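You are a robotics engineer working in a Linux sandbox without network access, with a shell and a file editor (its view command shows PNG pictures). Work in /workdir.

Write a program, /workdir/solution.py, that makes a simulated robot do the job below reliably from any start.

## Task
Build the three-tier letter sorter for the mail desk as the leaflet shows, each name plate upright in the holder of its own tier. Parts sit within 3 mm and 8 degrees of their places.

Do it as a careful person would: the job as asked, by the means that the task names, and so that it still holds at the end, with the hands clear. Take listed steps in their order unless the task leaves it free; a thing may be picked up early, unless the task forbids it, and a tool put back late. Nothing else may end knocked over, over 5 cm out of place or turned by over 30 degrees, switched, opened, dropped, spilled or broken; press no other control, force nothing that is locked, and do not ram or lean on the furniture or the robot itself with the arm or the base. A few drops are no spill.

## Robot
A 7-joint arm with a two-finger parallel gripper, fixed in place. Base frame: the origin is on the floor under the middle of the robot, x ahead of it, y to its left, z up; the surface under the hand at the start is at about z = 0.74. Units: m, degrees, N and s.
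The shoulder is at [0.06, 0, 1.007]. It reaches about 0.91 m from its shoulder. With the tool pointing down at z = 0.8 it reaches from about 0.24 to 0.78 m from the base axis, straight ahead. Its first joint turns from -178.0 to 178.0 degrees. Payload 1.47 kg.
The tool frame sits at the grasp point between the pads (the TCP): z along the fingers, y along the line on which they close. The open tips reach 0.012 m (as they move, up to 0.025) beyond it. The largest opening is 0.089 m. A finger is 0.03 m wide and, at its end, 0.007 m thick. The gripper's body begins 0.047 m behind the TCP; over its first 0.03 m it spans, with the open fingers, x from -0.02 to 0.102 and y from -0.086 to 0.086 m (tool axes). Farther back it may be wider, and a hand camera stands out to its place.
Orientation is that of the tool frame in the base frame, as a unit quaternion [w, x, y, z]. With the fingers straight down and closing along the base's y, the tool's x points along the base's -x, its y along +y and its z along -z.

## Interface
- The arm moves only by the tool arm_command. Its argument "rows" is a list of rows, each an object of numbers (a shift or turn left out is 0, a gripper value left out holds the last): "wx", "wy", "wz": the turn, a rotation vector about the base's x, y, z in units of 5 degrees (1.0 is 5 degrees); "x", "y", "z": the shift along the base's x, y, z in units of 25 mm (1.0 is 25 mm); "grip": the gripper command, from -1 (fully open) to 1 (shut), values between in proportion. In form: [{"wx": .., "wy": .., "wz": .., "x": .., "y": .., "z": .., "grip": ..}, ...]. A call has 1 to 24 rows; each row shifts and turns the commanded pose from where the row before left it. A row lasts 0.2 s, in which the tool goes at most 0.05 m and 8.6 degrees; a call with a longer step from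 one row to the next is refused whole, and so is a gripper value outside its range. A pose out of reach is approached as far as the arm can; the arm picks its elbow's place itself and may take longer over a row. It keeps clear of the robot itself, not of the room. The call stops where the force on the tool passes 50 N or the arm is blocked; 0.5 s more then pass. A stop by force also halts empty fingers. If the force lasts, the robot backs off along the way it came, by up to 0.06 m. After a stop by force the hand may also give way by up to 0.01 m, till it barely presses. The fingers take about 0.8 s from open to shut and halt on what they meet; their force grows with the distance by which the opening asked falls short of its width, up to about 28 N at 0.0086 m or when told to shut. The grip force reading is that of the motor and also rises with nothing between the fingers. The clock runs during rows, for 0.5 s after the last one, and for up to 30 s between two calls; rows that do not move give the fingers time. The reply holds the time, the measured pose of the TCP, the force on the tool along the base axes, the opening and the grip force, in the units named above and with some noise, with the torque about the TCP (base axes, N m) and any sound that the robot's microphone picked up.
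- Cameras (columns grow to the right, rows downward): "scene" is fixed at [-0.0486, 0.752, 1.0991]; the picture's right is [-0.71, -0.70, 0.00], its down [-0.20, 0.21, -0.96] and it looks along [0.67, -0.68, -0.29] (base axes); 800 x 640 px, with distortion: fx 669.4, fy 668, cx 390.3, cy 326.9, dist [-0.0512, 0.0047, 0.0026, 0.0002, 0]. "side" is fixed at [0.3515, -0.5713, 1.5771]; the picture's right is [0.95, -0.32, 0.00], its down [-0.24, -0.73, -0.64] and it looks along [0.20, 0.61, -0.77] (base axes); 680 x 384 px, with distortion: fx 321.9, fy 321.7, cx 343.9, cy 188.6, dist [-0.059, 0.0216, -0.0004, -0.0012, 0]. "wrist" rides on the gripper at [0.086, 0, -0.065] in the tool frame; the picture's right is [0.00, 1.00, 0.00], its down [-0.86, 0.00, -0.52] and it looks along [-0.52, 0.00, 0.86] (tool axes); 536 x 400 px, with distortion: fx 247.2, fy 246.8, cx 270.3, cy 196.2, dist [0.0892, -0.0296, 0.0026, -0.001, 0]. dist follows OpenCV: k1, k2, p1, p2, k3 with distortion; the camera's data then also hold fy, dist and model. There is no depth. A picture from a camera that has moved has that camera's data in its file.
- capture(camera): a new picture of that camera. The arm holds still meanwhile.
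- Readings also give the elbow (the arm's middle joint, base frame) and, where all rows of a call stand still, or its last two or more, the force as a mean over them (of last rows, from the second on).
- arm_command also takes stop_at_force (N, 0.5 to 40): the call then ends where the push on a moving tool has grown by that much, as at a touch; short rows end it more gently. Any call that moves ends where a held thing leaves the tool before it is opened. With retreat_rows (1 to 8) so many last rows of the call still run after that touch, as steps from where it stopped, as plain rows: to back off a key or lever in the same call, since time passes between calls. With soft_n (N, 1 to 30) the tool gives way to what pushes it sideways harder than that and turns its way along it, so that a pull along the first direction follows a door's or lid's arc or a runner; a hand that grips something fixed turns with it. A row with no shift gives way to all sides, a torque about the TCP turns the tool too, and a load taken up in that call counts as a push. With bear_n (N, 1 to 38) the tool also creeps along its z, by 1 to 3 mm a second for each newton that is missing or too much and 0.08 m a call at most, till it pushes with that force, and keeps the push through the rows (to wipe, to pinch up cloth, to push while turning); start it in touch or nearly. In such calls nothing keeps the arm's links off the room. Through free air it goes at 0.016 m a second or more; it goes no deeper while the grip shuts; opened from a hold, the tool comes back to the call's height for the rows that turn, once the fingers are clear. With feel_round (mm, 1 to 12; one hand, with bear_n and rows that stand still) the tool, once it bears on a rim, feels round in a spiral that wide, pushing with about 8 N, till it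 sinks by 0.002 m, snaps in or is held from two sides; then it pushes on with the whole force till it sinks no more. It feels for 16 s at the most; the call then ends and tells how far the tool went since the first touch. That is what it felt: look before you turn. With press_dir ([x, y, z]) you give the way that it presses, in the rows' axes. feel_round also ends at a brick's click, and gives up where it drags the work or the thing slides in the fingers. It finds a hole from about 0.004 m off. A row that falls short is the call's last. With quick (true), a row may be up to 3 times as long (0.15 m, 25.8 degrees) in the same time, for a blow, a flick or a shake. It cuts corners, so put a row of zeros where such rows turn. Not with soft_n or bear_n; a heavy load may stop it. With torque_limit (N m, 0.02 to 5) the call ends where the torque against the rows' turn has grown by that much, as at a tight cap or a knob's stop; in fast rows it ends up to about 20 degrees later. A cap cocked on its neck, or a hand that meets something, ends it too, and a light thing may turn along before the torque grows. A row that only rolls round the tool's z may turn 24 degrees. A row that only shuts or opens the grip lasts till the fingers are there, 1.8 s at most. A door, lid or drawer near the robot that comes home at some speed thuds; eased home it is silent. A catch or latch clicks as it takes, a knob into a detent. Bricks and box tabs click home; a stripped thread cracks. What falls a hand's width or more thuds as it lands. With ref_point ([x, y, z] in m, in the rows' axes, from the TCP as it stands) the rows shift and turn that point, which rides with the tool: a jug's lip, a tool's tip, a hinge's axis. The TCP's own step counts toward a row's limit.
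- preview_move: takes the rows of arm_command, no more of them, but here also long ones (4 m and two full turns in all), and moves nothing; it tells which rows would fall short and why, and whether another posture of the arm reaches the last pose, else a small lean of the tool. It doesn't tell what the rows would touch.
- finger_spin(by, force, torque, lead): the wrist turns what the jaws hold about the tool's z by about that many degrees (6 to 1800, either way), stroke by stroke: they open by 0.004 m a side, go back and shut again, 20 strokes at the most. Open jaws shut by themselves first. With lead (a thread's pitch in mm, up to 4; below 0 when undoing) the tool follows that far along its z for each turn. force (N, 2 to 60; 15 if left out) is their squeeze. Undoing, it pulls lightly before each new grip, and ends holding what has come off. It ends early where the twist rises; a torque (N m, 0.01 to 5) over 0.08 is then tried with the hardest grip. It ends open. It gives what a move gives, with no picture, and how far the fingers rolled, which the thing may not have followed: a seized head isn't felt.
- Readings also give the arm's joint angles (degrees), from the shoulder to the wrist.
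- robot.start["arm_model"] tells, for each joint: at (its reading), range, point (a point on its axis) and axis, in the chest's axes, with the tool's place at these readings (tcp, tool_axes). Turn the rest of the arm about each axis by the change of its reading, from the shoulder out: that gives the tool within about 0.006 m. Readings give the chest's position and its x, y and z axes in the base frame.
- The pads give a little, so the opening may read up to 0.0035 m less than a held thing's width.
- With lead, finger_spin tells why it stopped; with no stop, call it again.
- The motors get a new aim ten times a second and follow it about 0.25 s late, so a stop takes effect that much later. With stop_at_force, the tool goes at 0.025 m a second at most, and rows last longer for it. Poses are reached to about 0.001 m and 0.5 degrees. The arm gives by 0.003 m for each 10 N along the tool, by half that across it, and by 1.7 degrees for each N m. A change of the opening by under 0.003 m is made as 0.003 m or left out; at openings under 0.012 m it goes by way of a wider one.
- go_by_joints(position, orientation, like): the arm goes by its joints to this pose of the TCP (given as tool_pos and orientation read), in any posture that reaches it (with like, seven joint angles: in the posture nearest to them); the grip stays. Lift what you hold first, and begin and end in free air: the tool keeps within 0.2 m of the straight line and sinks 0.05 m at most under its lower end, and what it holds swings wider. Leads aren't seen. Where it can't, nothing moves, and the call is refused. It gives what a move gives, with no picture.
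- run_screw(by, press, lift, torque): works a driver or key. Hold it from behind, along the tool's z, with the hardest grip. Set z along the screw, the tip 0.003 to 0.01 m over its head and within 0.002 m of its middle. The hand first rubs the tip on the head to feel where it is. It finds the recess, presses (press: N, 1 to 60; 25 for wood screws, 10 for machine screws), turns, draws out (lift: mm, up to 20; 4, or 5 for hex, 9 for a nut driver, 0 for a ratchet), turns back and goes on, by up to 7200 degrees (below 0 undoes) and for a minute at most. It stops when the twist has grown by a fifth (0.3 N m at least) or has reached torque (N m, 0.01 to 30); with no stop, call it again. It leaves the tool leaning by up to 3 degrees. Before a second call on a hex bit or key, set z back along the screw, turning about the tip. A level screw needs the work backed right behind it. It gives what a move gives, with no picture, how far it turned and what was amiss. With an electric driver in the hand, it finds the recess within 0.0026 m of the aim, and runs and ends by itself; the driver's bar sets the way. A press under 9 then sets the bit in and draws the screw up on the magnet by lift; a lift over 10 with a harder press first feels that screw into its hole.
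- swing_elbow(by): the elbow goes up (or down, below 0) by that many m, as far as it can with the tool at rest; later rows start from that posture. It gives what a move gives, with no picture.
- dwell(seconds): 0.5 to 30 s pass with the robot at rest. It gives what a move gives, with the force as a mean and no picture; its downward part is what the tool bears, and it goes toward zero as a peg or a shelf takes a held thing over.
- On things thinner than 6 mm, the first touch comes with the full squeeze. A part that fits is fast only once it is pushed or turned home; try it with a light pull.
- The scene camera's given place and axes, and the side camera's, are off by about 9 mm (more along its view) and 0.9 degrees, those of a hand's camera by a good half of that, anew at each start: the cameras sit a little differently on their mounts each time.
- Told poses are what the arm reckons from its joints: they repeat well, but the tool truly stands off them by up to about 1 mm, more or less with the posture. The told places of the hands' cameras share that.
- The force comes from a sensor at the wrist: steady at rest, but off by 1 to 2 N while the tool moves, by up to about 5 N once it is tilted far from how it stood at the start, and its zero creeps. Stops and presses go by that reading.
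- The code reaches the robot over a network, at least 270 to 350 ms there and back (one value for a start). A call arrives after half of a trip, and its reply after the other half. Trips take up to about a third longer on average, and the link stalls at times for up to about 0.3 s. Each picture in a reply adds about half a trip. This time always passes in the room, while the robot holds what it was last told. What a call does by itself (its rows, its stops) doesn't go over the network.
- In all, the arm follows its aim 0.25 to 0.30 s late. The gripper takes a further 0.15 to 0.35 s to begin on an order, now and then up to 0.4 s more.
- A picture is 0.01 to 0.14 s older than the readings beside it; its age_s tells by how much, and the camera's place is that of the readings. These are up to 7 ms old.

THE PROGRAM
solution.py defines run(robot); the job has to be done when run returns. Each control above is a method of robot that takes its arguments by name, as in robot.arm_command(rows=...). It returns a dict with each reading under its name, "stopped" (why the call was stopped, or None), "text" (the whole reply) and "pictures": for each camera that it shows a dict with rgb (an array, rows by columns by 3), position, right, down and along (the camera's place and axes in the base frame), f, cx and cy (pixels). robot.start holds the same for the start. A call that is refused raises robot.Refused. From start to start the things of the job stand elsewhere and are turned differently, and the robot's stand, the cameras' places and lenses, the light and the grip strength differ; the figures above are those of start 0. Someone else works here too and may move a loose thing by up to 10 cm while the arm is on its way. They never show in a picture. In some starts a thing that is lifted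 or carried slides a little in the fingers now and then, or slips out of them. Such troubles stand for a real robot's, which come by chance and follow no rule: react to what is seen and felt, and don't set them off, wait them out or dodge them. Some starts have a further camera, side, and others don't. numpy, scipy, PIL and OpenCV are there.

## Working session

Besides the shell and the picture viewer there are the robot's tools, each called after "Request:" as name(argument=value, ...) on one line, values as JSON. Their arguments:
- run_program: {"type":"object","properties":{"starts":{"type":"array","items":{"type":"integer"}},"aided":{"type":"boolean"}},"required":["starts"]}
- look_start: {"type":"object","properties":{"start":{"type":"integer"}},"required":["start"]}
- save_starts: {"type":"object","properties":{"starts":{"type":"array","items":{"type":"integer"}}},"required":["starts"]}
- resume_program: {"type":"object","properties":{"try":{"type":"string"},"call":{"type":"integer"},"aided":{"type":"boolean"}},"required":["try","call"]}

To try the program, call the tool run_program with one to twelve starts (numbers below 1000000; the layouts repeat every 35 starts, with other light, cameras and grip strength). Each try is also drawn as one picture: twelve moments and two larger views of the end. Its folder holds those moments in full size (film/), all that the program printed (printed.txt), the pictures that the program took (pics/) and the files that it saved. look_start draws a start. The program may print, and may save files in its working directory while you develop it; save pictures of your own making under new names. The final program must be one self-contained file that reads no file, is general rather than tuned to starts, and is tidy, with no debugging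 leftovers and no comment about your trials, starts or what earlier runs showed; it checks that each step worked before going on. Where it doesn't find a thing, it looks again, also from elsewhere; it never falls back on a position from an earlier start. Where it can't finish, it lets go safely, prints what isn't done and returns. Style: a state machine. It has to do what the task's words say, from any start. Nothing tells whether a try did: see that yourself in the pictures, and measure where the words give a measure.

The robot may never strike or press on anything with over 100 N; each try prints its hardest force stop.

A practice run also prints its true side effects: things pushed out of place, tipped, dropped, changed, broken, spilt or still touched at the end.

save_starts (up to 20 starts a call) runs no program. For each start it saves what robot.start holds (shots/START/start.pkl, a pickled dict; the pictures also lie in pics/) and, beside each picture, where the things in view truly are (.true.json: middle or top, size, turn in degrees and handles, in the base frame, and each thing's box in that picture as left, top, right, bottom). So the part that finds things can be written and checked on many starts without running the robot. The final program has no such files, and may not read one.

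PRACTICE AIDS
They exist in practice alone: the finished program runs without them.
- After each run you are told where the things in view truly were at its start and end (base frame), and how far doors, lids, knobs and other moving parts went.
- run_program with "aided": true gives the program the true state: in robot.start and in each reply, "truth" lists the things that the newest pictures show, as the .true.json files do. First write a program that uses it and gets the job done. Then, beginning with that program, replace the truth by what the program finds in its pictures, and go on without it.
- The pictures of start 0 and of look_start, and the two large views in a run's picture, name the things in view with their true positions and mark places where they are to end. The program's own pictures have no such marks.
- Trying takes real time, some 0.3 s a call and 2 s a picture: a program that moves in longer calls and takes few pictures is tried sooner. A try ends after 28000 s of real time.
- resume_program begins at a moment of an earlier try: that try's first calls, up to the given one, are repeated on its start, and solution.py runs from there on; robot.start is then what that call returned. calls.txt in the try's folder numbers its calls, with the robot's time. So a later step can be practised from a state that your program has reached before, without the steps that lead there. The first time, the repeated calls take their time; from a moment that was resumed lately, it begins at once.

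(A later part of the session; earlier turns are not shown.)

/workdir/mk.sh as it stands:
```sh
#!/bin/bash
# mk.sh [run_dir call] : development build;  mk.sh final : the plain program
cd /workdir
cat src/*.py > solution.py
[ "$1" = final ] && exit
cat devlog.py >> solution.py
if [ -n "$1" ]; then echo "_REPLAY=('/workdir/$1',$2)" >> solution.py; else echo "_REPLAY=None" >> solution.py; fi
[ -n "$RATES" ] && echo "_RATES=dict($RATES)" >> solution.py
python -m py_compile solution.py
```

```bash
cd /workdir && ./mk.sh final && python -m py_compile solution.py && awk 'length>120{print FILENAME": "FNR}' solution.py; rm -rf src_049; cp -r src src_049; cp solution.py solution_049.py; diff solution_043.py solution.py
```

```text
1087a1088,1093
>     def hull_against(self, other):
>         """Its points that leave no room for the other part; a plate or riser can lie under a hoop's bar."""
>         if self.kind is HOOPS and other.kind in (PLATES, RISERS):
>             return self.hull[abs(self.shape.hull[:, 0]) > 0.07]
>         return self.hull
> 
1542a1549,1557
>     def way_out(self, part):
>         """The shift that draws a plate or riser out from under a stored hoop's bar; zero if it lies free."""
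>         for hoop in self.spare("hoop") if part.kind in (PLATES, RISERS) else ():
>             along, across, _ = apply(inv(hoop.pose), part.hull).T
>             if ((abs(along) < 0.08) & (abs(across) < 5 * MM)).any():
>                 side = np.copysign(1, across.mean())
>                 return side * (0.015 - (side * across).min()) * hoop.pose[:3, 1]
>         return np.zeros(3)
> 
1578c1593,1597
<         options = [(self.grip_cost(room, part.pose, grip), grip) for grip in self.possible_grips(part)]
---
>         grips, way = self.possible_grips(part), self.way_out(part)
>         for share in np.linspace(0.2, 1, 5) if way.any() else ():
>             drawn = shift(*(share * way + 4 * MM * Z)) @ part.pose
>             grips = [grip for grip in grips if room.strain(drawn @ grip.hold, grip.opening) < AWKWARD]
>         options = [(self.grip_cost(room, part.pose, grip), grip) for grip in grips]
1607c1626
<         start, pace = self.arm.pose, FAST
---
>         start, pace, clearance = self.arm.pose, FAST, 20 * MM
1611c1630,1631
<             pace = STEADY if self.part.kind is TIERS else FAST
---
>             if self.part.kind is TIERS:
>                 pace, clearance = STEADY, 42 * MM   # it may slide down in the fingers, and its far side sag
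1620c1640
<                 lift = max(room.intrusion(points, 28 * MM).max() + 20 * MM, LOWEST_TRAVEL_Z - points[:, 2].min(), 0)
---
>                 lift = max(room.intrusion(points, 28 * MM).max() + clearance, LOWEST_TRAVEL_Z - points[:, 2].min(), 0)
1810c1830,1832
<         arm.rise((4 * MM, SLOW), (25 * MM, 2 * SLOW))
---
>         lifted, way = shift(z=4 * MM) @ arm.pose, self.way_out(part)
>         drawn_out = [(shift(*way) @ lifted, SLOW)] * 3 if way.any() else []
>         arm.move((lifted, SLOW), *drawn_out, (shift(*(way + 21 * MM * Z)) @ lifted, 2 * SLOW))
1814c1836,1839
<         """Finds out how the part sits in the fingers, in which it may have sagged or slid down."""
---
>         """Finds out how far the part has sagged or slid down in the fingers.  False if it sits askew.
> 
>         A part taken off the floor is held by the pads' corners and swivels easily, so it has to fit better.
>         """
1822a1848
>         return result.support > kind.convincing + 0.15 * grip.grounded - 0.01 * len(self.attempts)
1834c1860,1861
<         self.measure_hold(view)
---
>         if not self.measure_hold(view):
>             return self.setback(f"the {part.name} sits askew in the fingers", State.SET_DOWN)
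1835a1863,1864
>             if kind is TIERS:
>                 self.put_down()
1935c1964
<             room = self.fixtures.plus(*(other.hull for other in others))
---
>             room = self.fixtures.plus(*(other.hull_against(part) for other in others))
```

Request:
run_program(starts=[224,225,226,227,228,229,230,231,232,233,234,235])

```text
start 224: the program ran to its end; ended at 678 s after 273 calls; force stops 0; side effects: none; picture: runs/049_start224/film.png
truly, at the start (base frame, m): black letter tier middle [0.439, 0.061, 0.76], turned -92.0 degrees; blue letter tier middle [0.427, 0.314, 0.768], turned -90.0 degrees; tier riser middle [0.355, 0.488, 0.786], turned -90.0 degrees; tier riser middle [0.41, 0.488, 0.786], turned -90.0 degrees; tier riser middle [0.465, 0.488, 0.786], turned -90.0 degrees; tier riser middle [0.52, 0.488, 0.786], turned -90.0 degrees; carrying hoop middle [0.258, 0.31, 0.781], turned 0.0 degrees; red name plate middle [0.258, 0.478, 0.763], turned -90.0 degrees; yellow name plate middle [0.303, 0.478, 0.763], turned -90.0 degrees; white letter tier middle [0.424, -0.178, 0.768], turned -87.0 degrees; tier riser middle [0.36, -0.355, 0.786], turned -87.0 degrees; tier riser middle [0.415, -0.353, 0.786], turned -87.0 degrees; tier riser middle [0.47, -0.35, 0.786], turned -87.0 degrees; tier riser middle [0.525, -0.348, 0.786], turned -87.0 degrees; carrying hoop middle [0.255, -0.182, 0.781], turned 3.0 degrees; green name plate middle [0.28, -0.349, 0.763], turned -87.0 degrees
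truly, at the end (base frame, m): black letter tier middle [0.439, 0.061, 0.76], turned -92.0 degrees; blue letter tier middle [0.44, 0.061, 0.84], turned -92.0 degrees; tier riser middle [0.533, 0.152, 0.8], turned -62.0 degrees; tier riser middle [0.527, -0.036, 0.8], turned -152.0 degrees; tier riser middle [0.363, 0.158, 0.8], turned -91.0 degrees; tier riser middle [0.357, -0.03, 0.8], turned -152.0 degrees; carrying hoop middle [0.443, -0.033, 0.955], turned -92.0 degrees; red name plate middle [0.319, 0.065, 0.759], turned -92.0 degrees; yellow name plate middle [0.32, 0.065, 0.839], turned -92.0 degrees; white letter tier middle [0.441, 0.061, 0.92], turned -92.0 degrees; tier riser middle [0.534, 0.152, 0.88], turned -29.0 degrees; tier riser middle [0.528, -0.035, 0.88], turned -59.0 degrees; tier riser middle [0.364, 0.157, 0.88], turned -29.0 degrees; tier riser middle [0.358, -0.031, 0.88], turned -59.0 degrees; carrying hoop middle [0.449, 0.155, 0.955], turned 88.0 degrees; green name plate middle [0.321, 0.065, 0.919], turned 88.0 degrees
The letter sorter is built.

start 225: the program ran to its end; ended at 659 s after 259 calls; force stops 0; side effects: none; picture: runs/049_start225/film.png
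truly, at the start (base frame, m): black letter tier middle [0.497, 0.177, 0.76], turned -86.0 degrees; blue letter tier middle [0.477, 0.414, 0.768], turned -90.0 degrees; tier riser middle [0.405, 0.588, 0.786], turned -90.0 degrees; tier riser middle [0.46, 0.588, 0.786], turned -90.0 degrees; tier riser middle [0.515, 0.588, 0.786], turned -90.0 degrees; tier riser middle [0.57, 0.588, 0.786], turned -90.0 degrees; carrying hoop middle [0.308, 0.41, 0.781], turned 0.0 degrees; red name plate middle [0.308, 0.578, 0.763], turned -90.0 degrees; yellow name plate middle [0.353, 0.578, 0.763], turned -90.0 degrees; white letter tier middle [0.469, -0.081, 0.768], turned -93.0 degrees; tier riser middle [0.387, -0.25, 0.786], turned -93.0 degrees; tier riser middle [0.442, -0.253, 0.786], turned -93.0 degrees; tier riser middle [0.497, -0.256, 0.786], turned -93.0 degrees; tier riser middle [0.552, -0.259, 0.786], turned -93.0 degrees; carrying hoop middle [0.3, -0.068, 0.781], turned -3.0 degrees; green name plate middle [0.308, -0.236, 0.763], turned -93.0 degrees
truly, at the end (base frame, m): black letter tier middle [0.498, 0.176, 0.76], turned -86.0 degrees; blue letter tier middle [0.498, 0.177, 0.84], turned -86.0 degrees; tier riser middle [0.581, 0.277, 0.8], turned -86.0 degrees; tier riser middle [0.595, 0.089, 0.8], turned -117.0 degrees; tier riser middle [0.411, 0.265, 0.8], turned -26.0 degrees; tier riser middle [0.425, 0.077, 0.8], turned -56.0 degrees; carrying hoop middle [0.511, 0.084, 0.955], turned -86.0 degrees; red name plate middle [0.377, 0.168, 0.759], turned -86.0 degrees; yellow name plate middle [0.378, 0.168, 0.839], turned -86.0 degrees; white letter tier middle [0.499, 0.177, 0.92], turned -86.0 degrees; tier riser middle [0.582, 0.277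, 0.88], turned -30.0 degrees; tier riser middle [0.595, 0.089, 0.88], turned -59.0 degrees; tier riser middle [0.412, 0.265, 0.88], turned -29.0 degrees; tier riser middle [0.426, 0.077, 0.88], turned -59.0 degrees; carrying hoop middle [0.498, 0.271, 0.955], turned 94.0 degrees; green name plate middle [0.38, 0.169, 0.919], turned 94.0 degrees
The letter sorter is built.

start 226: the program ran to its end; ended at 640 s after 257 calls; force stops 0; side effects: none; picture: runs/049_start226/film.png
truly, at the start (base frame, m): black letter tier middle [0.472, 0.067, 0.76], turned -88.0 degrees; blue letter tier middle [0.473, 0.305, 0.768], turned -90.0 degrees; tier riser middle [0.4, 0.479, 0.786], turned -90.0 degrees; tier riser middle [0.455, 0.479, 0.786], turned -90.0 degrees; tier riser middle [0.51, 0.48, 0.786], turned -90.0 degrees; tier riser middle [0.565, 0.48, 0.786], turned -90.0 degrees; carrying hoop middle [0.305, 0.3, 0.781], turned 0.0 degrees; red name plate middle [0.303, 0.468, 0.763], turned -90.0 degrees; yellow name plate middle [0.348, 0.468, 0.763], turned -90.0 degrees; white letter tier middle [0.483, -0.17, 0.768], turned -89.0 degrees; tier riser middle [0.414, -0.345, 0.786], turned -89.0 degrees; tier riser middle [0.469, -0.345, 0.786], turned -89.0 degrees; tier riser middle [0.524, -0.344, 0.786], turned -89.0 degrees; tier riser middle [0.579, -0.343, 0.786], turned -89.0 degrees; carrying hoop middle [0.315, -0.169, 0.781], turned 1.0 degrees; green name plate middle [0.334, -0.336, 0.763], turned -89.0 degrees
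truly, at the end (base frame, m): black letter tier middle [0.472, 0.067, 0.76], turned -88.0 degrees; blue letter tier middle [0.472, 0.067, 0.84], turned -88.0 degrees; tier riser middle [0.559, 0.163, 0.8], turned -88.0 degrees; tier riser middle [0.565, -0.025, 0.8], turned -119.0 degrees; tier riser middle [0.389, 0.158, 0.8], turned -88.0 degrees; tier riser middle [0.395, -0.03, 0.8], turned -88.0 degrees; carrying hoop middle [0.482, -0.027, 0.955], turned -88.0 degrees; red name plate middle [0.352, 0.063, 0.759], turned -88.0 degrees; yellow name plate middle [0.353, 0.062, 0.839], turned -88.0 degrees; white letter tier middle [0.473, 0.067, 0.92], turned -88.0 degrees; tier riser middle [0.56, 0.164, 0.88], turned -28.0 degrees; tier riser middle [0.566, -0.024, 0.88], turned -58.0 degrees; tier riser middle [0.39, 0.158, 0.88], turned -27.0 degrees; tier riser middle [0.396, -0.03, 0.88], turned -57.0 degrees; carrying hoop middle [0.475, 0.161, 0.955], turned 92.0 degrees; green name plate middle [0.353, 0.063, 0.919], turned 92.0 degrees
The letter sorter is built.

start 227: the program ran to its end; ended at 636 s after 255 calls; force stops 0; side effects: none; picture: runs/049_start227/film.png
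truly, at the start (base frame, m): black letter tier middle [0.467, 0.065, 0.76], turned -85.0 degrees; blue letter tier middle [0.477, 0.314, 0.768], turned -90.0 degrees; tier riser middle [0.405, 0.488, 0.786], turned -90.0 degrees; tier riser middle [0.46, 0.488, 0.786], turned -90.0 degrees; tier riser middle [0.515, 0.488, 0.786], turned -90.0 degrees; tier riser middle [0.57, 0.488, 0.786], turned -90.0 degrees; carrying hoop middle [0.308, 0.31, 0.781], turned 0.0 degrees; red name plate middle [0.308, 0.478, 0.763], turned -90.0 degrees; yellow name plate middle [0.353, 0.478, 0.763], turned -90.0 degrees; white letter tier middle [0.485, -0.182, 0.768], turned -91.0 degrees; tier riser middle [0.409, -0.355, 0.786], turned -91.0 degrees; tier riser middle [0.464, -0.356, 0.786], turned -91.0 degrees; tier riser middle [0.519, -0.357, 0.786], turned -91.0 degrees; tier riser middle [0.574, -0.359, 0.786], turned -91.0 degrees; carrying hoop middle [0.316, -0.175, 0.781], turned -1.0 degrees; green name plate middle [0.33, -0.343, 0.763], turned -91.0 degrees
truly, at the end (base frame, m): black letter tier middle [0.467, 0.065, 0.76], turned -85.0 degrees; blue letter tier middle [0.467, 0.066, 0.84], turned -85.0 degrees; tier riser middle [0.549, 0.167, 0.8], turned -115.0 degrees; tier riser middle [0.564, -0.021, 0.8], turned -145.0 degrees; tier riser middle [0.379, 0.152, 0.8], turned -86.0 degrees; tier riser middle [0.395, -0.035, 0.8], turned -85.0 degrees; carrying hoop middle [0.479, -0.027, 0.955], turned -86.0 degrees; red name plate middle [0.348, 0.056, 0.759], turned -85.0 degrees; yellow name plate middle [0.347, 0.056, 0.839], turned -86.0 degrees; white letter tier middle [0.467, 0.066, 0.92], turned -86.0 degrees; tier riser middle [0.549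, 0.167, 0.88], turned -56.0 degrees; tier riser middle [0.564, -0.021, 0.88], turned -56.0 degrees; tier riser middle [0.38, 0.153, 0.88], turned -26.0 degrees; tier riser middle [0.395, -0.034, 0.88], turned -57.0 degrees; carrying hoop middle [0.465, 0.159, 0.955], turned 94.0 degrees; green name plate middle [0.347, 0.057, 0.919], turned 94.0 degrees
The letter sorter is built.

start 228: the program ran to its end; ended at 757 s after 302 calls; force stops 0; side effects: none; picture: runs/049_start228/film.png
truly, at the start (base frame, m): black letter tier middle [0.548, 0.016, 0.76], turned -91.0 degrees; blue letter tier middle [0.527, 0.264, 0.768], turned -90.0 degrees; tier riser middle [0.455, 0.438, 0.786], turned -90.0 degrees; tier riser middle [0.51, 0.438, 0.786], turned -90.0 degrees; tier riser middle [0.565, 0.438, 0.786], turned -90.0 degrees; tier riser middle [0.62, 0.438, 0.786], turned -90.0 degrees; carrying hoop middle [0.358, 0.26, 0.781], turned 0.0 degrees; red name plate middle [0.358, 0.428, 0.763], turned -90.0 degrees; yellow name plate middle [0.403, 0.428, 0.763], turned -90.0 degrees; white letter tier middle [0.527, -0.224, 0.768], turned -90.0 degrees; tier riser middle [0.455, -0.398, 0.786], turned -90.0 degrees; tier riser middle [0.51, -0.398, 0.786], turned -90.0 degrees; tier riser middle [0.565, -0.398, 0.786], turned -90.0 degrees; tier riser middle [0.62, -0.398, 0.786], turned -90.0 degrees; carrying hoop middle [0.358, -0.22, 0.781], turned 0.0 degrees; green name plate middle [0.375, -0.388, 0.763], turned -90.0 degrees
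truly, at the end (base frame, m): black letter tier middle [0.549, 0.017, 0.76], turned -91.0 degrees; blue letter tier middle [0.55, 0.016, 0.84], turned -91.0 degrees; tier riser middle [0.642, 0.109, 0.8], turned -61.0 degrees; tier riser middle [0.637, -0.08, 0.8], turned -152.0 degrees; tier riser middle [0.472, 0.113, 0.8], turned -73.0 degrees; tier riser middle [0.467, -0.075, 0.8], turned -94.0 degrees; carrying hoop middle [0.554, -0.078, 0.955], turned -91.0 degrees; red name plate middle [0.429, 0.02, 0.759], turned -91.0 degrees; yellow name plate middle [0.43, 0.019, 0.839], turned -91.0 degrees; white letter tier middle [0.551, 0.016, 0.92], turned -91.0 degrees; tier riser middle [0.643, 0.108, 0.88], turned -59.0 degrees; tier riser middle [0.638, -0.08, 0.88], turned -59.0 degrees; tier riser middle [0.473, 0.112, 0.88], turned -31.0 degrees; tier riser middle [0.468, -0.076, 0.88], turned -61.0 degrees; carrying hoop middle [0.559, 0.11, 0.955], turned 89.0 degrees; green name plate middle [0.431, 0.019, 0.919], turned 89.0 degrees
Setback: the riser has slipped out of the fingers.
Setback: the riser has to be taken afresh.
The letter sorter is built.

start 229: the program ran to its end; ended at 654 s after 265 calls; force stops 0; side effects: none; picture: runs/049_start229/film.png
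truly, at the start (base frame, m): black letter tier middle [0.443, -0.028, 0.76], turned -82.0 degrees; blue letter tier middle [0.527, 0.214, 0.768], turned -90.0 degrees; tier riser middle [0.455, 0.388, 0.786], turned -90.0 degrees; tier riser middle [0.51, 0.388, 0.786], turned -90.0 degrees; tier riser middle [0.565, 0.388, 0.786], turned -90.0 degrees; tier riser middle [0.62, 0.388, 0.786], turned -90.0 degrees; carrying hoop middle [0.358, 0.21, 0.781], turned 0.0 degrees; red name plate middle [0.358, 0.378, 0.763], turned -90.0 degrees; yellow name plate middle [0.403, 0.378, 0.763], turned -90.0 degrees; white letter tier middle [0.527, -0.274, 0.768], turned -90.0 degrees; tier riser middle [0.455, -0.448, 0.786], turned -90.0 degrees; tier riser middle [0.51, -0.448, 0.786], turned -90.0 degrees; tier riser middle [0.565, -0.448, 0.786], turned -90.0 degrees; tier riser middle [0.62, -0.448, 0.786], turned -90.0 degrees; carrying hoop middle [0.358, -0.27, 0.781], turned 0.0 degrees; green name plate middle [0.375, -0.438, 0.763], turned -90.0 degrees
truly, at the end (base frame, m): black letter tier middle [0.444, -0.029, 0.76], turned -83.0 degrees; blue letter tier middle [0.445, -0.029, 0.84], turned -82.0 degrees; tier riser middle [0.521, 0.076, 0.8], turned -113.0 degrees; tier riser middle [0.546, -0.11, 0.8], turned -143.0 degrees; tier riser middle [0.353, 0.054, 0.8], turned -113.0 degrees; tier riser middle [0.377, -0.132, 0.8], turned -146.0 degrees; carrying hoop middle [0.438, 0.064, 0.955], turned -82.0 degrees; red name plate middle [0.325, -0.045, 0.759], turned 97.0 degrees; yellow name plate middle [0.326, -0.045, 0.839], turned 97.0 degrees; white letter tier middle [0.445, -0.029, 0.92], turned -82.0 degrees; tier riser middle [0.522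, 0.076, 0.88], turned -52.0 degrees; tier riser middle [0.547, -0.11, 0.88], turned -82.0 degrees; tier riser middle [0.353, 0.054, 0.88], turned -49.0 degrees; tier riser middle [0.378, -0.133, 0.88], turned -82.0 degrees; carrying hoop middle [0.462, -0.122, 0.955], turned 98.0 degrees; green name plate middle [0.326, -0.046, 0.919], turned -83.0 degrees
The letter sorter is built.

start 230: the program ran to its end; ended at 655 s after 263 calls; force stops 0; side effects: none; picture: runs/049_start230/film.png
truly, at the start (base frame, m): black letter tier middle [0.378, 0.12, 0.76], turned -89.0 degrees; blue letter tier middle [0.427, 0.364, 0.768], turned -90.0 degrees; tier riser middle [0.355, 0.538, 0.786], turned -90.0 degrees; tier riser middle [0.41, 0.538, 0.786], turned -90.0 degrees; tier riser middle [0.465, 0.538, 0.786], turned -90.0 degrees; tier riser middle [0.52, 0.538, 0.786], turned -90.0 degrees; carrying hoop middle [0.258, 0.36, 0.781], turned 0.0 degrees; red name plate middle [0.258, 0.528, 0.763], turned -90.0 degrees; yellow name plate middle [0.303, 0.528, 0.763], turned -90.0 degrees; white letter tier middle [0.43, -0.135, 0.768], turned -90.0 degrees; tier riser middle [0.358, -0.309, 0.786], turned -90.0 degrees; tier riser middle [0.413, -0.309, 0.786], turned -90.0 degrees; tier riser middle [0.468, -0.309, 0.786], turned -90.0 degrees; tier riser middle [0.523, -0.309, 0.786], turned -90.0 degrees; carrying hoop middle [0.261, -0.13, 0.781], turned 0.0 degrees; green name plate middle [0.278, -0.298, 0.763], turned -90.0 degrees
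truly, at the end (base frame, m): black letter tier middle [0.378, 0.12, 0.76], turned -88.0 degrees; blue letter tier middle [0.379, 0.12, 0.84], turned -88.0 degrees; tier riser middle [0.466, 0.216, 0.8], turned -88.0 degrees; tier riser middle [0.472, 0.028, 0.8], turned -119.0 degrees; tier riser middle [0.296, 0.211, 0.8], turned -89.0 degrees; tier riser middle [0.301, 0.023, 0.8], turned 151.0 degrees; carrying hoop middle [0.388, 0.025, 0.955], turned -88.0 degrees; red name plate middle [0.259, 0.116, 0.759], turned 92.0 degrees; yellow name plate middle [0.259, 0.116, 0.839], turned -88.0 degrees; white letter tier middle [0.38, 0.119, 0.92], turned -88.0 degrees; tier riser middle [0.467, 0.216, 0.88], turned -29.0 degrees; tier riser middle [0.472, 0.028, 0.88], turned -59.0 degrees; tier riser middle [0.297, 0.211, 0.88], turned -29.0 degrees; tier riser middle [0.302, 0.023, 0.88], turned -59.0 degrees; carrying hoop middle [0.383, 0.214, 0.955], turned 92.0 degrees; green name plate middle [0.26, 0.116, 0.919], turned 92.0 degrees
The letter sorter is built.

start 231: the program ran to its end; ended at 697 s after 272 calls; force stops 0; side effects: none; picture: runs/049_start231/film.png
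truly, at the start (base frame, m): black letter tier middle [0.524, 0.071, 0.76], turned -92.0 degrees; blue letter tier middle [0.527, 0.314, 0.768], turned -90.0 degrees; tier riser middle [0.455, 0.488, 0.786], turned -90.0 degrees; tier riser middle [0.51, 0.488, 0.786], turned -90.0 degrees; tier riser middle [0.565, 0.488, 0.786], turned -90.0 degrees; tier riser middle [0.62, 0.488, 0.786], turned -90.0 degrees; carrying hoop middle [0.358, 0.31, 0.781], turned 0.0 degrees; red name plate middle [0.358, 0.478, 0.763], turned -90.0 degrees; yellow name plate middle [0.403, 0.478, 0.763], turned -90.0 degrees; white letter tier middle [0.521, -0.164, 0.768], turned -91.0 degrees; tier riser middle [0.447, -0.337, 0.786], turned -91.0 degrees; tier riser middle [0.502, -0.338, 0.786], turned -91.0 degrees; tier riser middle [0.557, -0.339, 0.786], turned -91.0 degrees; tier riser middle [0.612, -0.339, 0.786], turned -91.0 degrees; carrying hoop middle [0.352, -0.158, 0.781], turned -1.0 degrees; green name plate middle [0.368, -0.327, 0.763], turned -91.0 degrees
truly, at the end (base frame, m): black letter tier middle [0.524, 0.071, 0.76], turned -92.0 degrees; blue letter tier middle [0.525, 0.071, 0.84], turned -92.0 degrees; tier riser middle [0.618, 0.162, 0.8], turned -62.0 degrees; tier riser middle [0.612, -0.026, 0.8], turned -152.0 degrees; tier riser middle [0.448, 0.168, 0.8], turned -62.0 degrees; tier riser middle [0.442, -0.02, 0.8], turned 178.0 degrees; carrying hoop middle [0.529, -0.023, 0.955], turned -92.0 degrees; red name plate middle [0.404, 0.074, 0.759], turned -92.0 degrees; yellow name plate middle [0.406, 0.075, 0.839], turned -92.0 degrees; white letter tier middle [0.526, 0.071, 0.92], turned -92.0 degrees; tier riser middle [0.619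, 0.162, 0.88], turned -33.0 degrees; tier riser middle [0.613, -0.025, 0.88], turned -62.0 degrees; tier riser middle [0.449, 0.168, 0.88], turned -31.0 degrees; tier riser middle [0.443, -0.02, 0.88], turned -62.0 degrees; carrying hoop middle [0.535, 0.165, 0.955], turned 89.0 degrees; green name plate middle [0.407, 0.075, 0.919], turned 88.0 degrees
Setback: the blue tier has slipped out of the fingers.
The letter sorter is built.

start 232: the program ran to its end; ended at 656 s after 270 calls; force stops 0; side effects: none; picture: runs/049_start232/film.png
truly, at the start (base frame, m): black letter tier middle [0.52, 0.07, 0.76], turned -90.0 degrees; blue letter tier middle [0.526, 0.303, 0.768], turned -90.0 degrees; tier riser middle [0.453, 0.477, 0.786], turned -90.0 degrees; tier riser middle [0.508, 0.477, 0.786], turned -90.0 degrees; tier riser middle [0.563, 0.477, 0.786], turned -90.0 degrees; tier riser middle [0.618, 0.478, 0.786], turned -90.0 degrees; carrying hoop middle [0.358, 0.298, 0.781], turned 0.0 degrees; red name plate middle [0.356, 0.466, 0.763], turned -90.0 degrees; yellow name plate middle [0.401, 0.466, 0.763], turned -90.0 degrees; white letter tier middle [0.523, -0.168, 0.768], turned -93.0 degrees; tier riser middle [0.442, -0.339, 0.786], turned -93.0 degrees; tier riser middle [0.497, -0.341, 0.786], turned -93.0 degrees; tier riser middle [0.552, -0.344, 0.786], turned -93.0 degrees; tier riser middle [0.607, -0.347, 0.786], turned -93.0 degrees; carrying hoop middle [0.354, -0.156, 0.781], turned -3.0 degrees; green name plate middle [0.363, -0.325, 0.763], turned -93.0 degrees
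truly, at the end (base frame, m): black letter tier middle [0.52, 0.07, 0.76], turned -90.0 degrees; blue letter tier middle [0.521, 0.069, 0.84], turned -90.0 degrees; tier riser middle [0.61, 0.164, 0.8], turned -90.0 degrees; tier riser middle [0.611, -0.024, 0.8], turned -149.0 degrees; tier riser middle [0.44, 0.163, 0.8], turned -60.0 degrees; tier riser middle [0.441, -0.025, 0.8], turned -179.0 degrees; carrying hoop middle [0.527, -0.024, 0.955], turned -90.0 degrees; red name plate middle [0.4, 0.07, 0.759], turned -89.0 degrees; yellow name plate middle [0.401, 0.069, 0.839], turned -90.0 degrees; white letter tier middle [0.522, 0.069, 0.92], turned -90.0 degrees; tier riser middle [0.611, 0.164, 0.88], turned -32.0 degrees; tier riser middle [0.612, -0.024, 0.88], turned -63.0 degrees; tier riser middle [0.441, 0.163, 0.88], turned -32.0 degrees; tier riser middle [0.441, -0.025, 0.88], turned -63.0 degrees; carrying hoop middle [0.526, 0.164, 0.955], turned 90.0 degrees; green name plate middle [0.402, 0.069, 0.919], turned 90.0 degrees
The letter sorter is built.

start 233: the program ran to its end; ended at 854 s after 321 calls; force stops 0; side effects: none; picture: runs/049_start233/film.png
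truly, at the start (base frame, m): black letter tier middle [0.525, 0.061, 0.76], turned -88.0 degrees; blue letter tier middle [0.527, 0.314, 0.768], turned -90.0 degrees; tier riser middle [0.455, 0.488, 0.786], turned -90.0 degrees; tier riser middle [0.51, 0.488, 0.786], turned -90.0 degrees; tier riser middle [0.565, 0.488, 0.786], turned -90.0 degrees; tier riser middle [0.62, 0.488, 0.786], turned -90.0 degrees; carrying hoop middle [0.358, 0.31, 0.781], turned 0.0 degrees; red name plate middle [0.358, 0.478, 0.763], turned -90.0 degrees; yellow name plate middle [0.403, 0.478, 0.763], turned -90.0 degrees; white letter tier middle [0.527, -0.174, 0.768], turned -90.0 degrees; tier riser middle [0.455, -0.348, 0.786], turned -90.0 degrees; tier riser middle [0.51, -0.348, 0.786], turned -90.0 degrees; tier riser middle [0.565, -0.348, 0.786], turned -90.0 degrees; tier riser middle [0.62, -0.348, 0.786], turned -90.0 degrees; carrying hoop middle [0.358, -0.17, 0.781], turned 0.0 degrees; green name plate middle [0.375, -0.338, 0.763], turned -90.0 degrees
truly, at the end (base frame, m): black letter tier middle [0.524, 0.062, 0.76], turned -88.0 degrees; blue letter tier middle [0.525, 0.061, 0.84], turned -88.0 degrees; tier riser middle [0.612, 0.158, 0.8], turned -89.0 degrees; tier riser middle [0.617, -0.03, 0.8], turned -59.0 degrees; tier riser middle [0.442, 0.153, 0.8], turned -59.0 degrees; tier riser middle [0.447, -0.035, 0.8], turned 177.0 degrees; carrying hoop middle [0.534, -0.033, 0.955], turned -88.0 degrees; red name plate middle [0.405, 0.058, 0.759], turned -89.0 degrees; yellow name plate middle [0.405, 0.058, 0.839], turned -89.0 degrees; white letter tier middle [0.526, 0.061, 0.92], turned -88.0 degrees; tier riser middle [0.613, 0.158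, 0.88], turned -56.0 degrees; tier riser middle [0.618, -0.03, 0.88], turned -58.0 degrees; tier riser middle [0.443, 0.153, 0.88], turned -28.0 degrees; tier riser middle [0.448, -0.035, 0.88], turned -58.0 degrees; carrying hoop middle [0.529, 0.156, 0.955], turned 92.0 degrees; green name plate middle [0.406, 0.058, 0.919], turned 92.0 degrees
Setback: the riser has slipped out of the fingers.
Setback: the riser has slipped out of the fingers.
Setback: the riser has slipped out of the fingers.
The letter sorter is built.

start 234: the program ran to its end; ended at 660 s after 265 calls; force stops 0; side effects: none; picture: runs/049_start234/film.png
truly, at the start (base frame, m): black letter tier middle [0.439, 0.122, 0.76], turned -93.0 degrees; blue letter tier middle [0.427, 0.364, 0.768], turned -90.0 degrees; tier riser middle [0.355, 0.538, 0.786], turned -90.0 degrees; tier riser middle [0.41, 0.538, 0.786], turned -90.0 degrees; tier riser middle [0.465, 0.538, 0.786], turned -90.0 degrees; tier riser middle [0.52, 0.538, 0.786], turned -90.0 degrees; carrying hoop middle [0.258, 0.36, 0.781], turned 0.0 degrees; red name plate middle [0.258, 0.528, 0.763], turned -90.0 degrees; yellow name plate middle [0.303, 0.528, 0.763], turned -90.0 degrees; white letter tier middle [0.431, -0.118, 0.768], turned -90.0 degrees; tier riser middle [0.359, -0.292, 0.786], turned -90.0 degrees; tier riser middle [0.414, -0.292, 0.786], turned -90.0 degrees; tier riser middle [0.469, -0.292, 0.786], turned -90.0 degrees; tier riser middle [0.524, -0.291, 0.786], turned -90.0 degrees; carrying hoop middle [0.262, -0.114, 0.781], turned 0.0 degrees; green name plate middle [0.279, -0.282, 0.763], turned -90.0 degrees
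truly, at the end (base frame, m): black letter tier middle [0.439, 0.122, 0.76], turned -93.0 degrees; blue letter tier middle [0.439, 0.122, 0.84], turned -93.0 degrees; tier riser middle [0.534, 0.212, 0.8], turned -63.0 degrees; tier riser middle [0.524, 0.024, 0.8], turned -93.0 degrees; tier riser middle [0.364, 0.22, 0.8], turned -93.0 degrees; tier riser middle [0.354, 0.033, 0.8], turned 177.0 degrees; carrying hoop middle [0.441, 0.028, 0.955], turned -93.0 degrees; red name plate middle [0.319, 0.129, 0.759], turned -93.0 degrees; yellow name plate middle [0.32, 0.128, 0.839], turned -92.0 degrees; white letter tier middle [0.44, 0.122, 0.92], turned -93.0 degrees; tier riser middle [0.535, 0.211, 0.88], turned -32.0 degrees; tier riser middle [0.525, 0.023, 0.88], turned -63.0 degrees; tier riser middle [0.365, 0.22, 0.88], turned -33.0 degrees; tier riser middle [0.355, 0.032, 0.88], turned -62.0 degrees; carrying hoop middle [0.45, 0.215, 0.955], turned 87.0 degrees; green name plate middle [0.32, 0.128, 0.919], turned 87.0 degrees
The letter sorter is built.

start 235: the program ran to its end; ended at 712 s after 281 calls; force stops 0; side effects: none; picture: runs/049_start235/film.png
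truly, at the start (base frame, m): black letter tier middle [0.479, 0.067, 0.76], turned 85.0 degrees; blue letter tier middle [0.577, 0.314, 0.768], turned -90.0 degrees; tier riser middle [0.505, 0.488, 0.786], turned -90.0 degrees; tier riser middle [0.56, 0.488, 0.786], turned -90.0 degrees; tier riser middle [0.615, 0.488, 0.786], turned -90.0 degrees; tier riser middle [0.67, 0.488, 0.786], turned -90.0 degrees; carrying hoop middle [0.408, 0.31, 0.781], turned 0.0 degrees; red name plate middle [0.408, 0.478, 0.763], turned -90.0 degrees; yellow name plate middle [0.453, 0.478, 0.763], turned -90.0 degrees; white letter tier middle [0.577, -0.174, 0.768], turned -90.0 degrees; tier riser middle [0.505, -0.348, 0.786], turned -90.0 degrees; tier riser middle [0.56, -0.348, 0.786], turned -90.0 degrees; tier riser middle [0.615, -0.348, 0.786], turned -90.0 degrees; tier riser middle [0.67, -0.348, 0.786], turned -90.0 degrees; carrying hoop middle [0.408, -0.17, 0.781], turned 0.0 degrees; green name plate middle [0.425, -0.338, 0.763], turned -90.0 degrees
truly, at the end (base frame, m): black letter tier middle [0.479, 0.068, 0.76], turned 85.0 degrees; blue letter tier middle [0.48, 0.068, 0.84], turned 85.0 degrees; tier riser middle [0.381, -0.018, 0.8], turned -126.0 degrees; tier riser middle [0.398, 0.169, 0.8], turned -36.0 degrees; tier riser middle [0.551, -0.033, 0.8], turned -65.0 degrees; tier riser middle [0.567, 0.154, 0.8], turned 175.0 degrees; carrying hoop middle [0.484, 0.162, 0.955], turned -95.0 degrees; red name plate middle [0.599, 0.057, 0.759], turned -95.0 degrees; yellow name plate middle [0.6, 0.057, 0.839], turned -95.0 degrees; white letter tier middle [0.481, 0.068, 0.92], turned 85.0 degrees; tier riser middle [0.383, -0.018,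 0.88], turned -65.0 degrees; tier riser middle [0.399, 0.169, 0.88], turned -35.0 degrees; tier riser middle [0.552, -0.033, 0.88], turned -65.0 degrees; tier riser middle [0.568, 0.155, 0.88], turned -34.0 degrees; carrying hoop middle [0.468, -0.026, 0.955], turned 85.0 degrees; green name plate middle [0.6, 0.058, 0.919], turned 85.0 degrees
The letter sorter is built.
```

```bash
cd /workdir && cmp solution.py solution_049.py && echo same && wc -l solution.py && python3 -m py_compile solution.py && echo compiled && grep -nE "open\(|truth|pickle|imwrite|np\.load|start [0-9]|TODO|DEBUG" solution.py | head -20; ls runs | tail -14
```

```text
same
2064 solution.py
compiled
971:    def open(self, opening):
1904:        self.arm.open(self.grip.opening)
047_start195
048_start192
049_start224
049_start225
049_start226
049_start227
049_start228
049_start229
049_start230
049_start231
049_start232
049_start233
049_start234
049_start235
```

View /workdir/runs/049_start233/film.png

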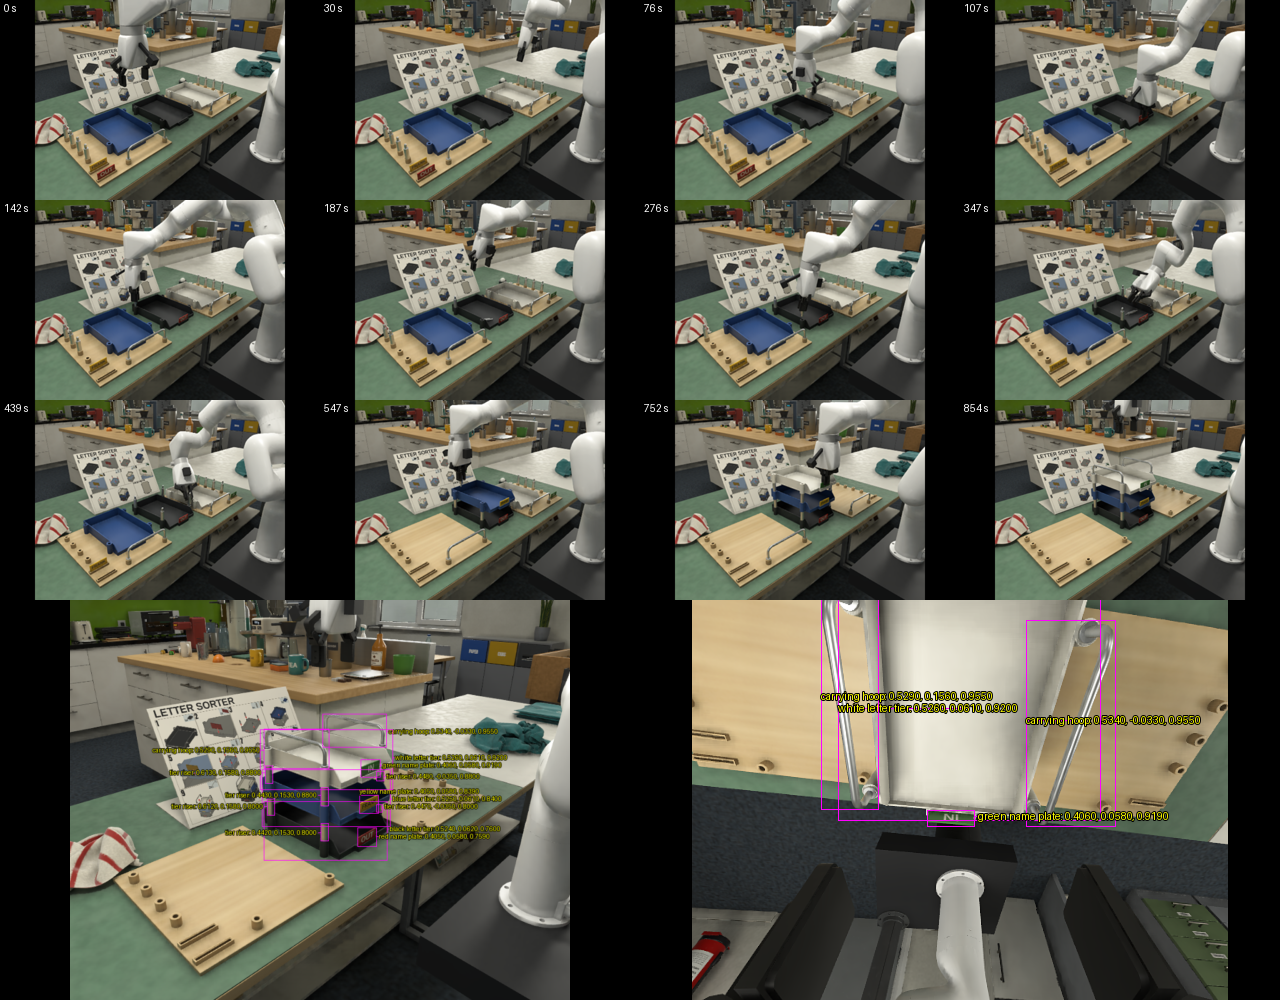

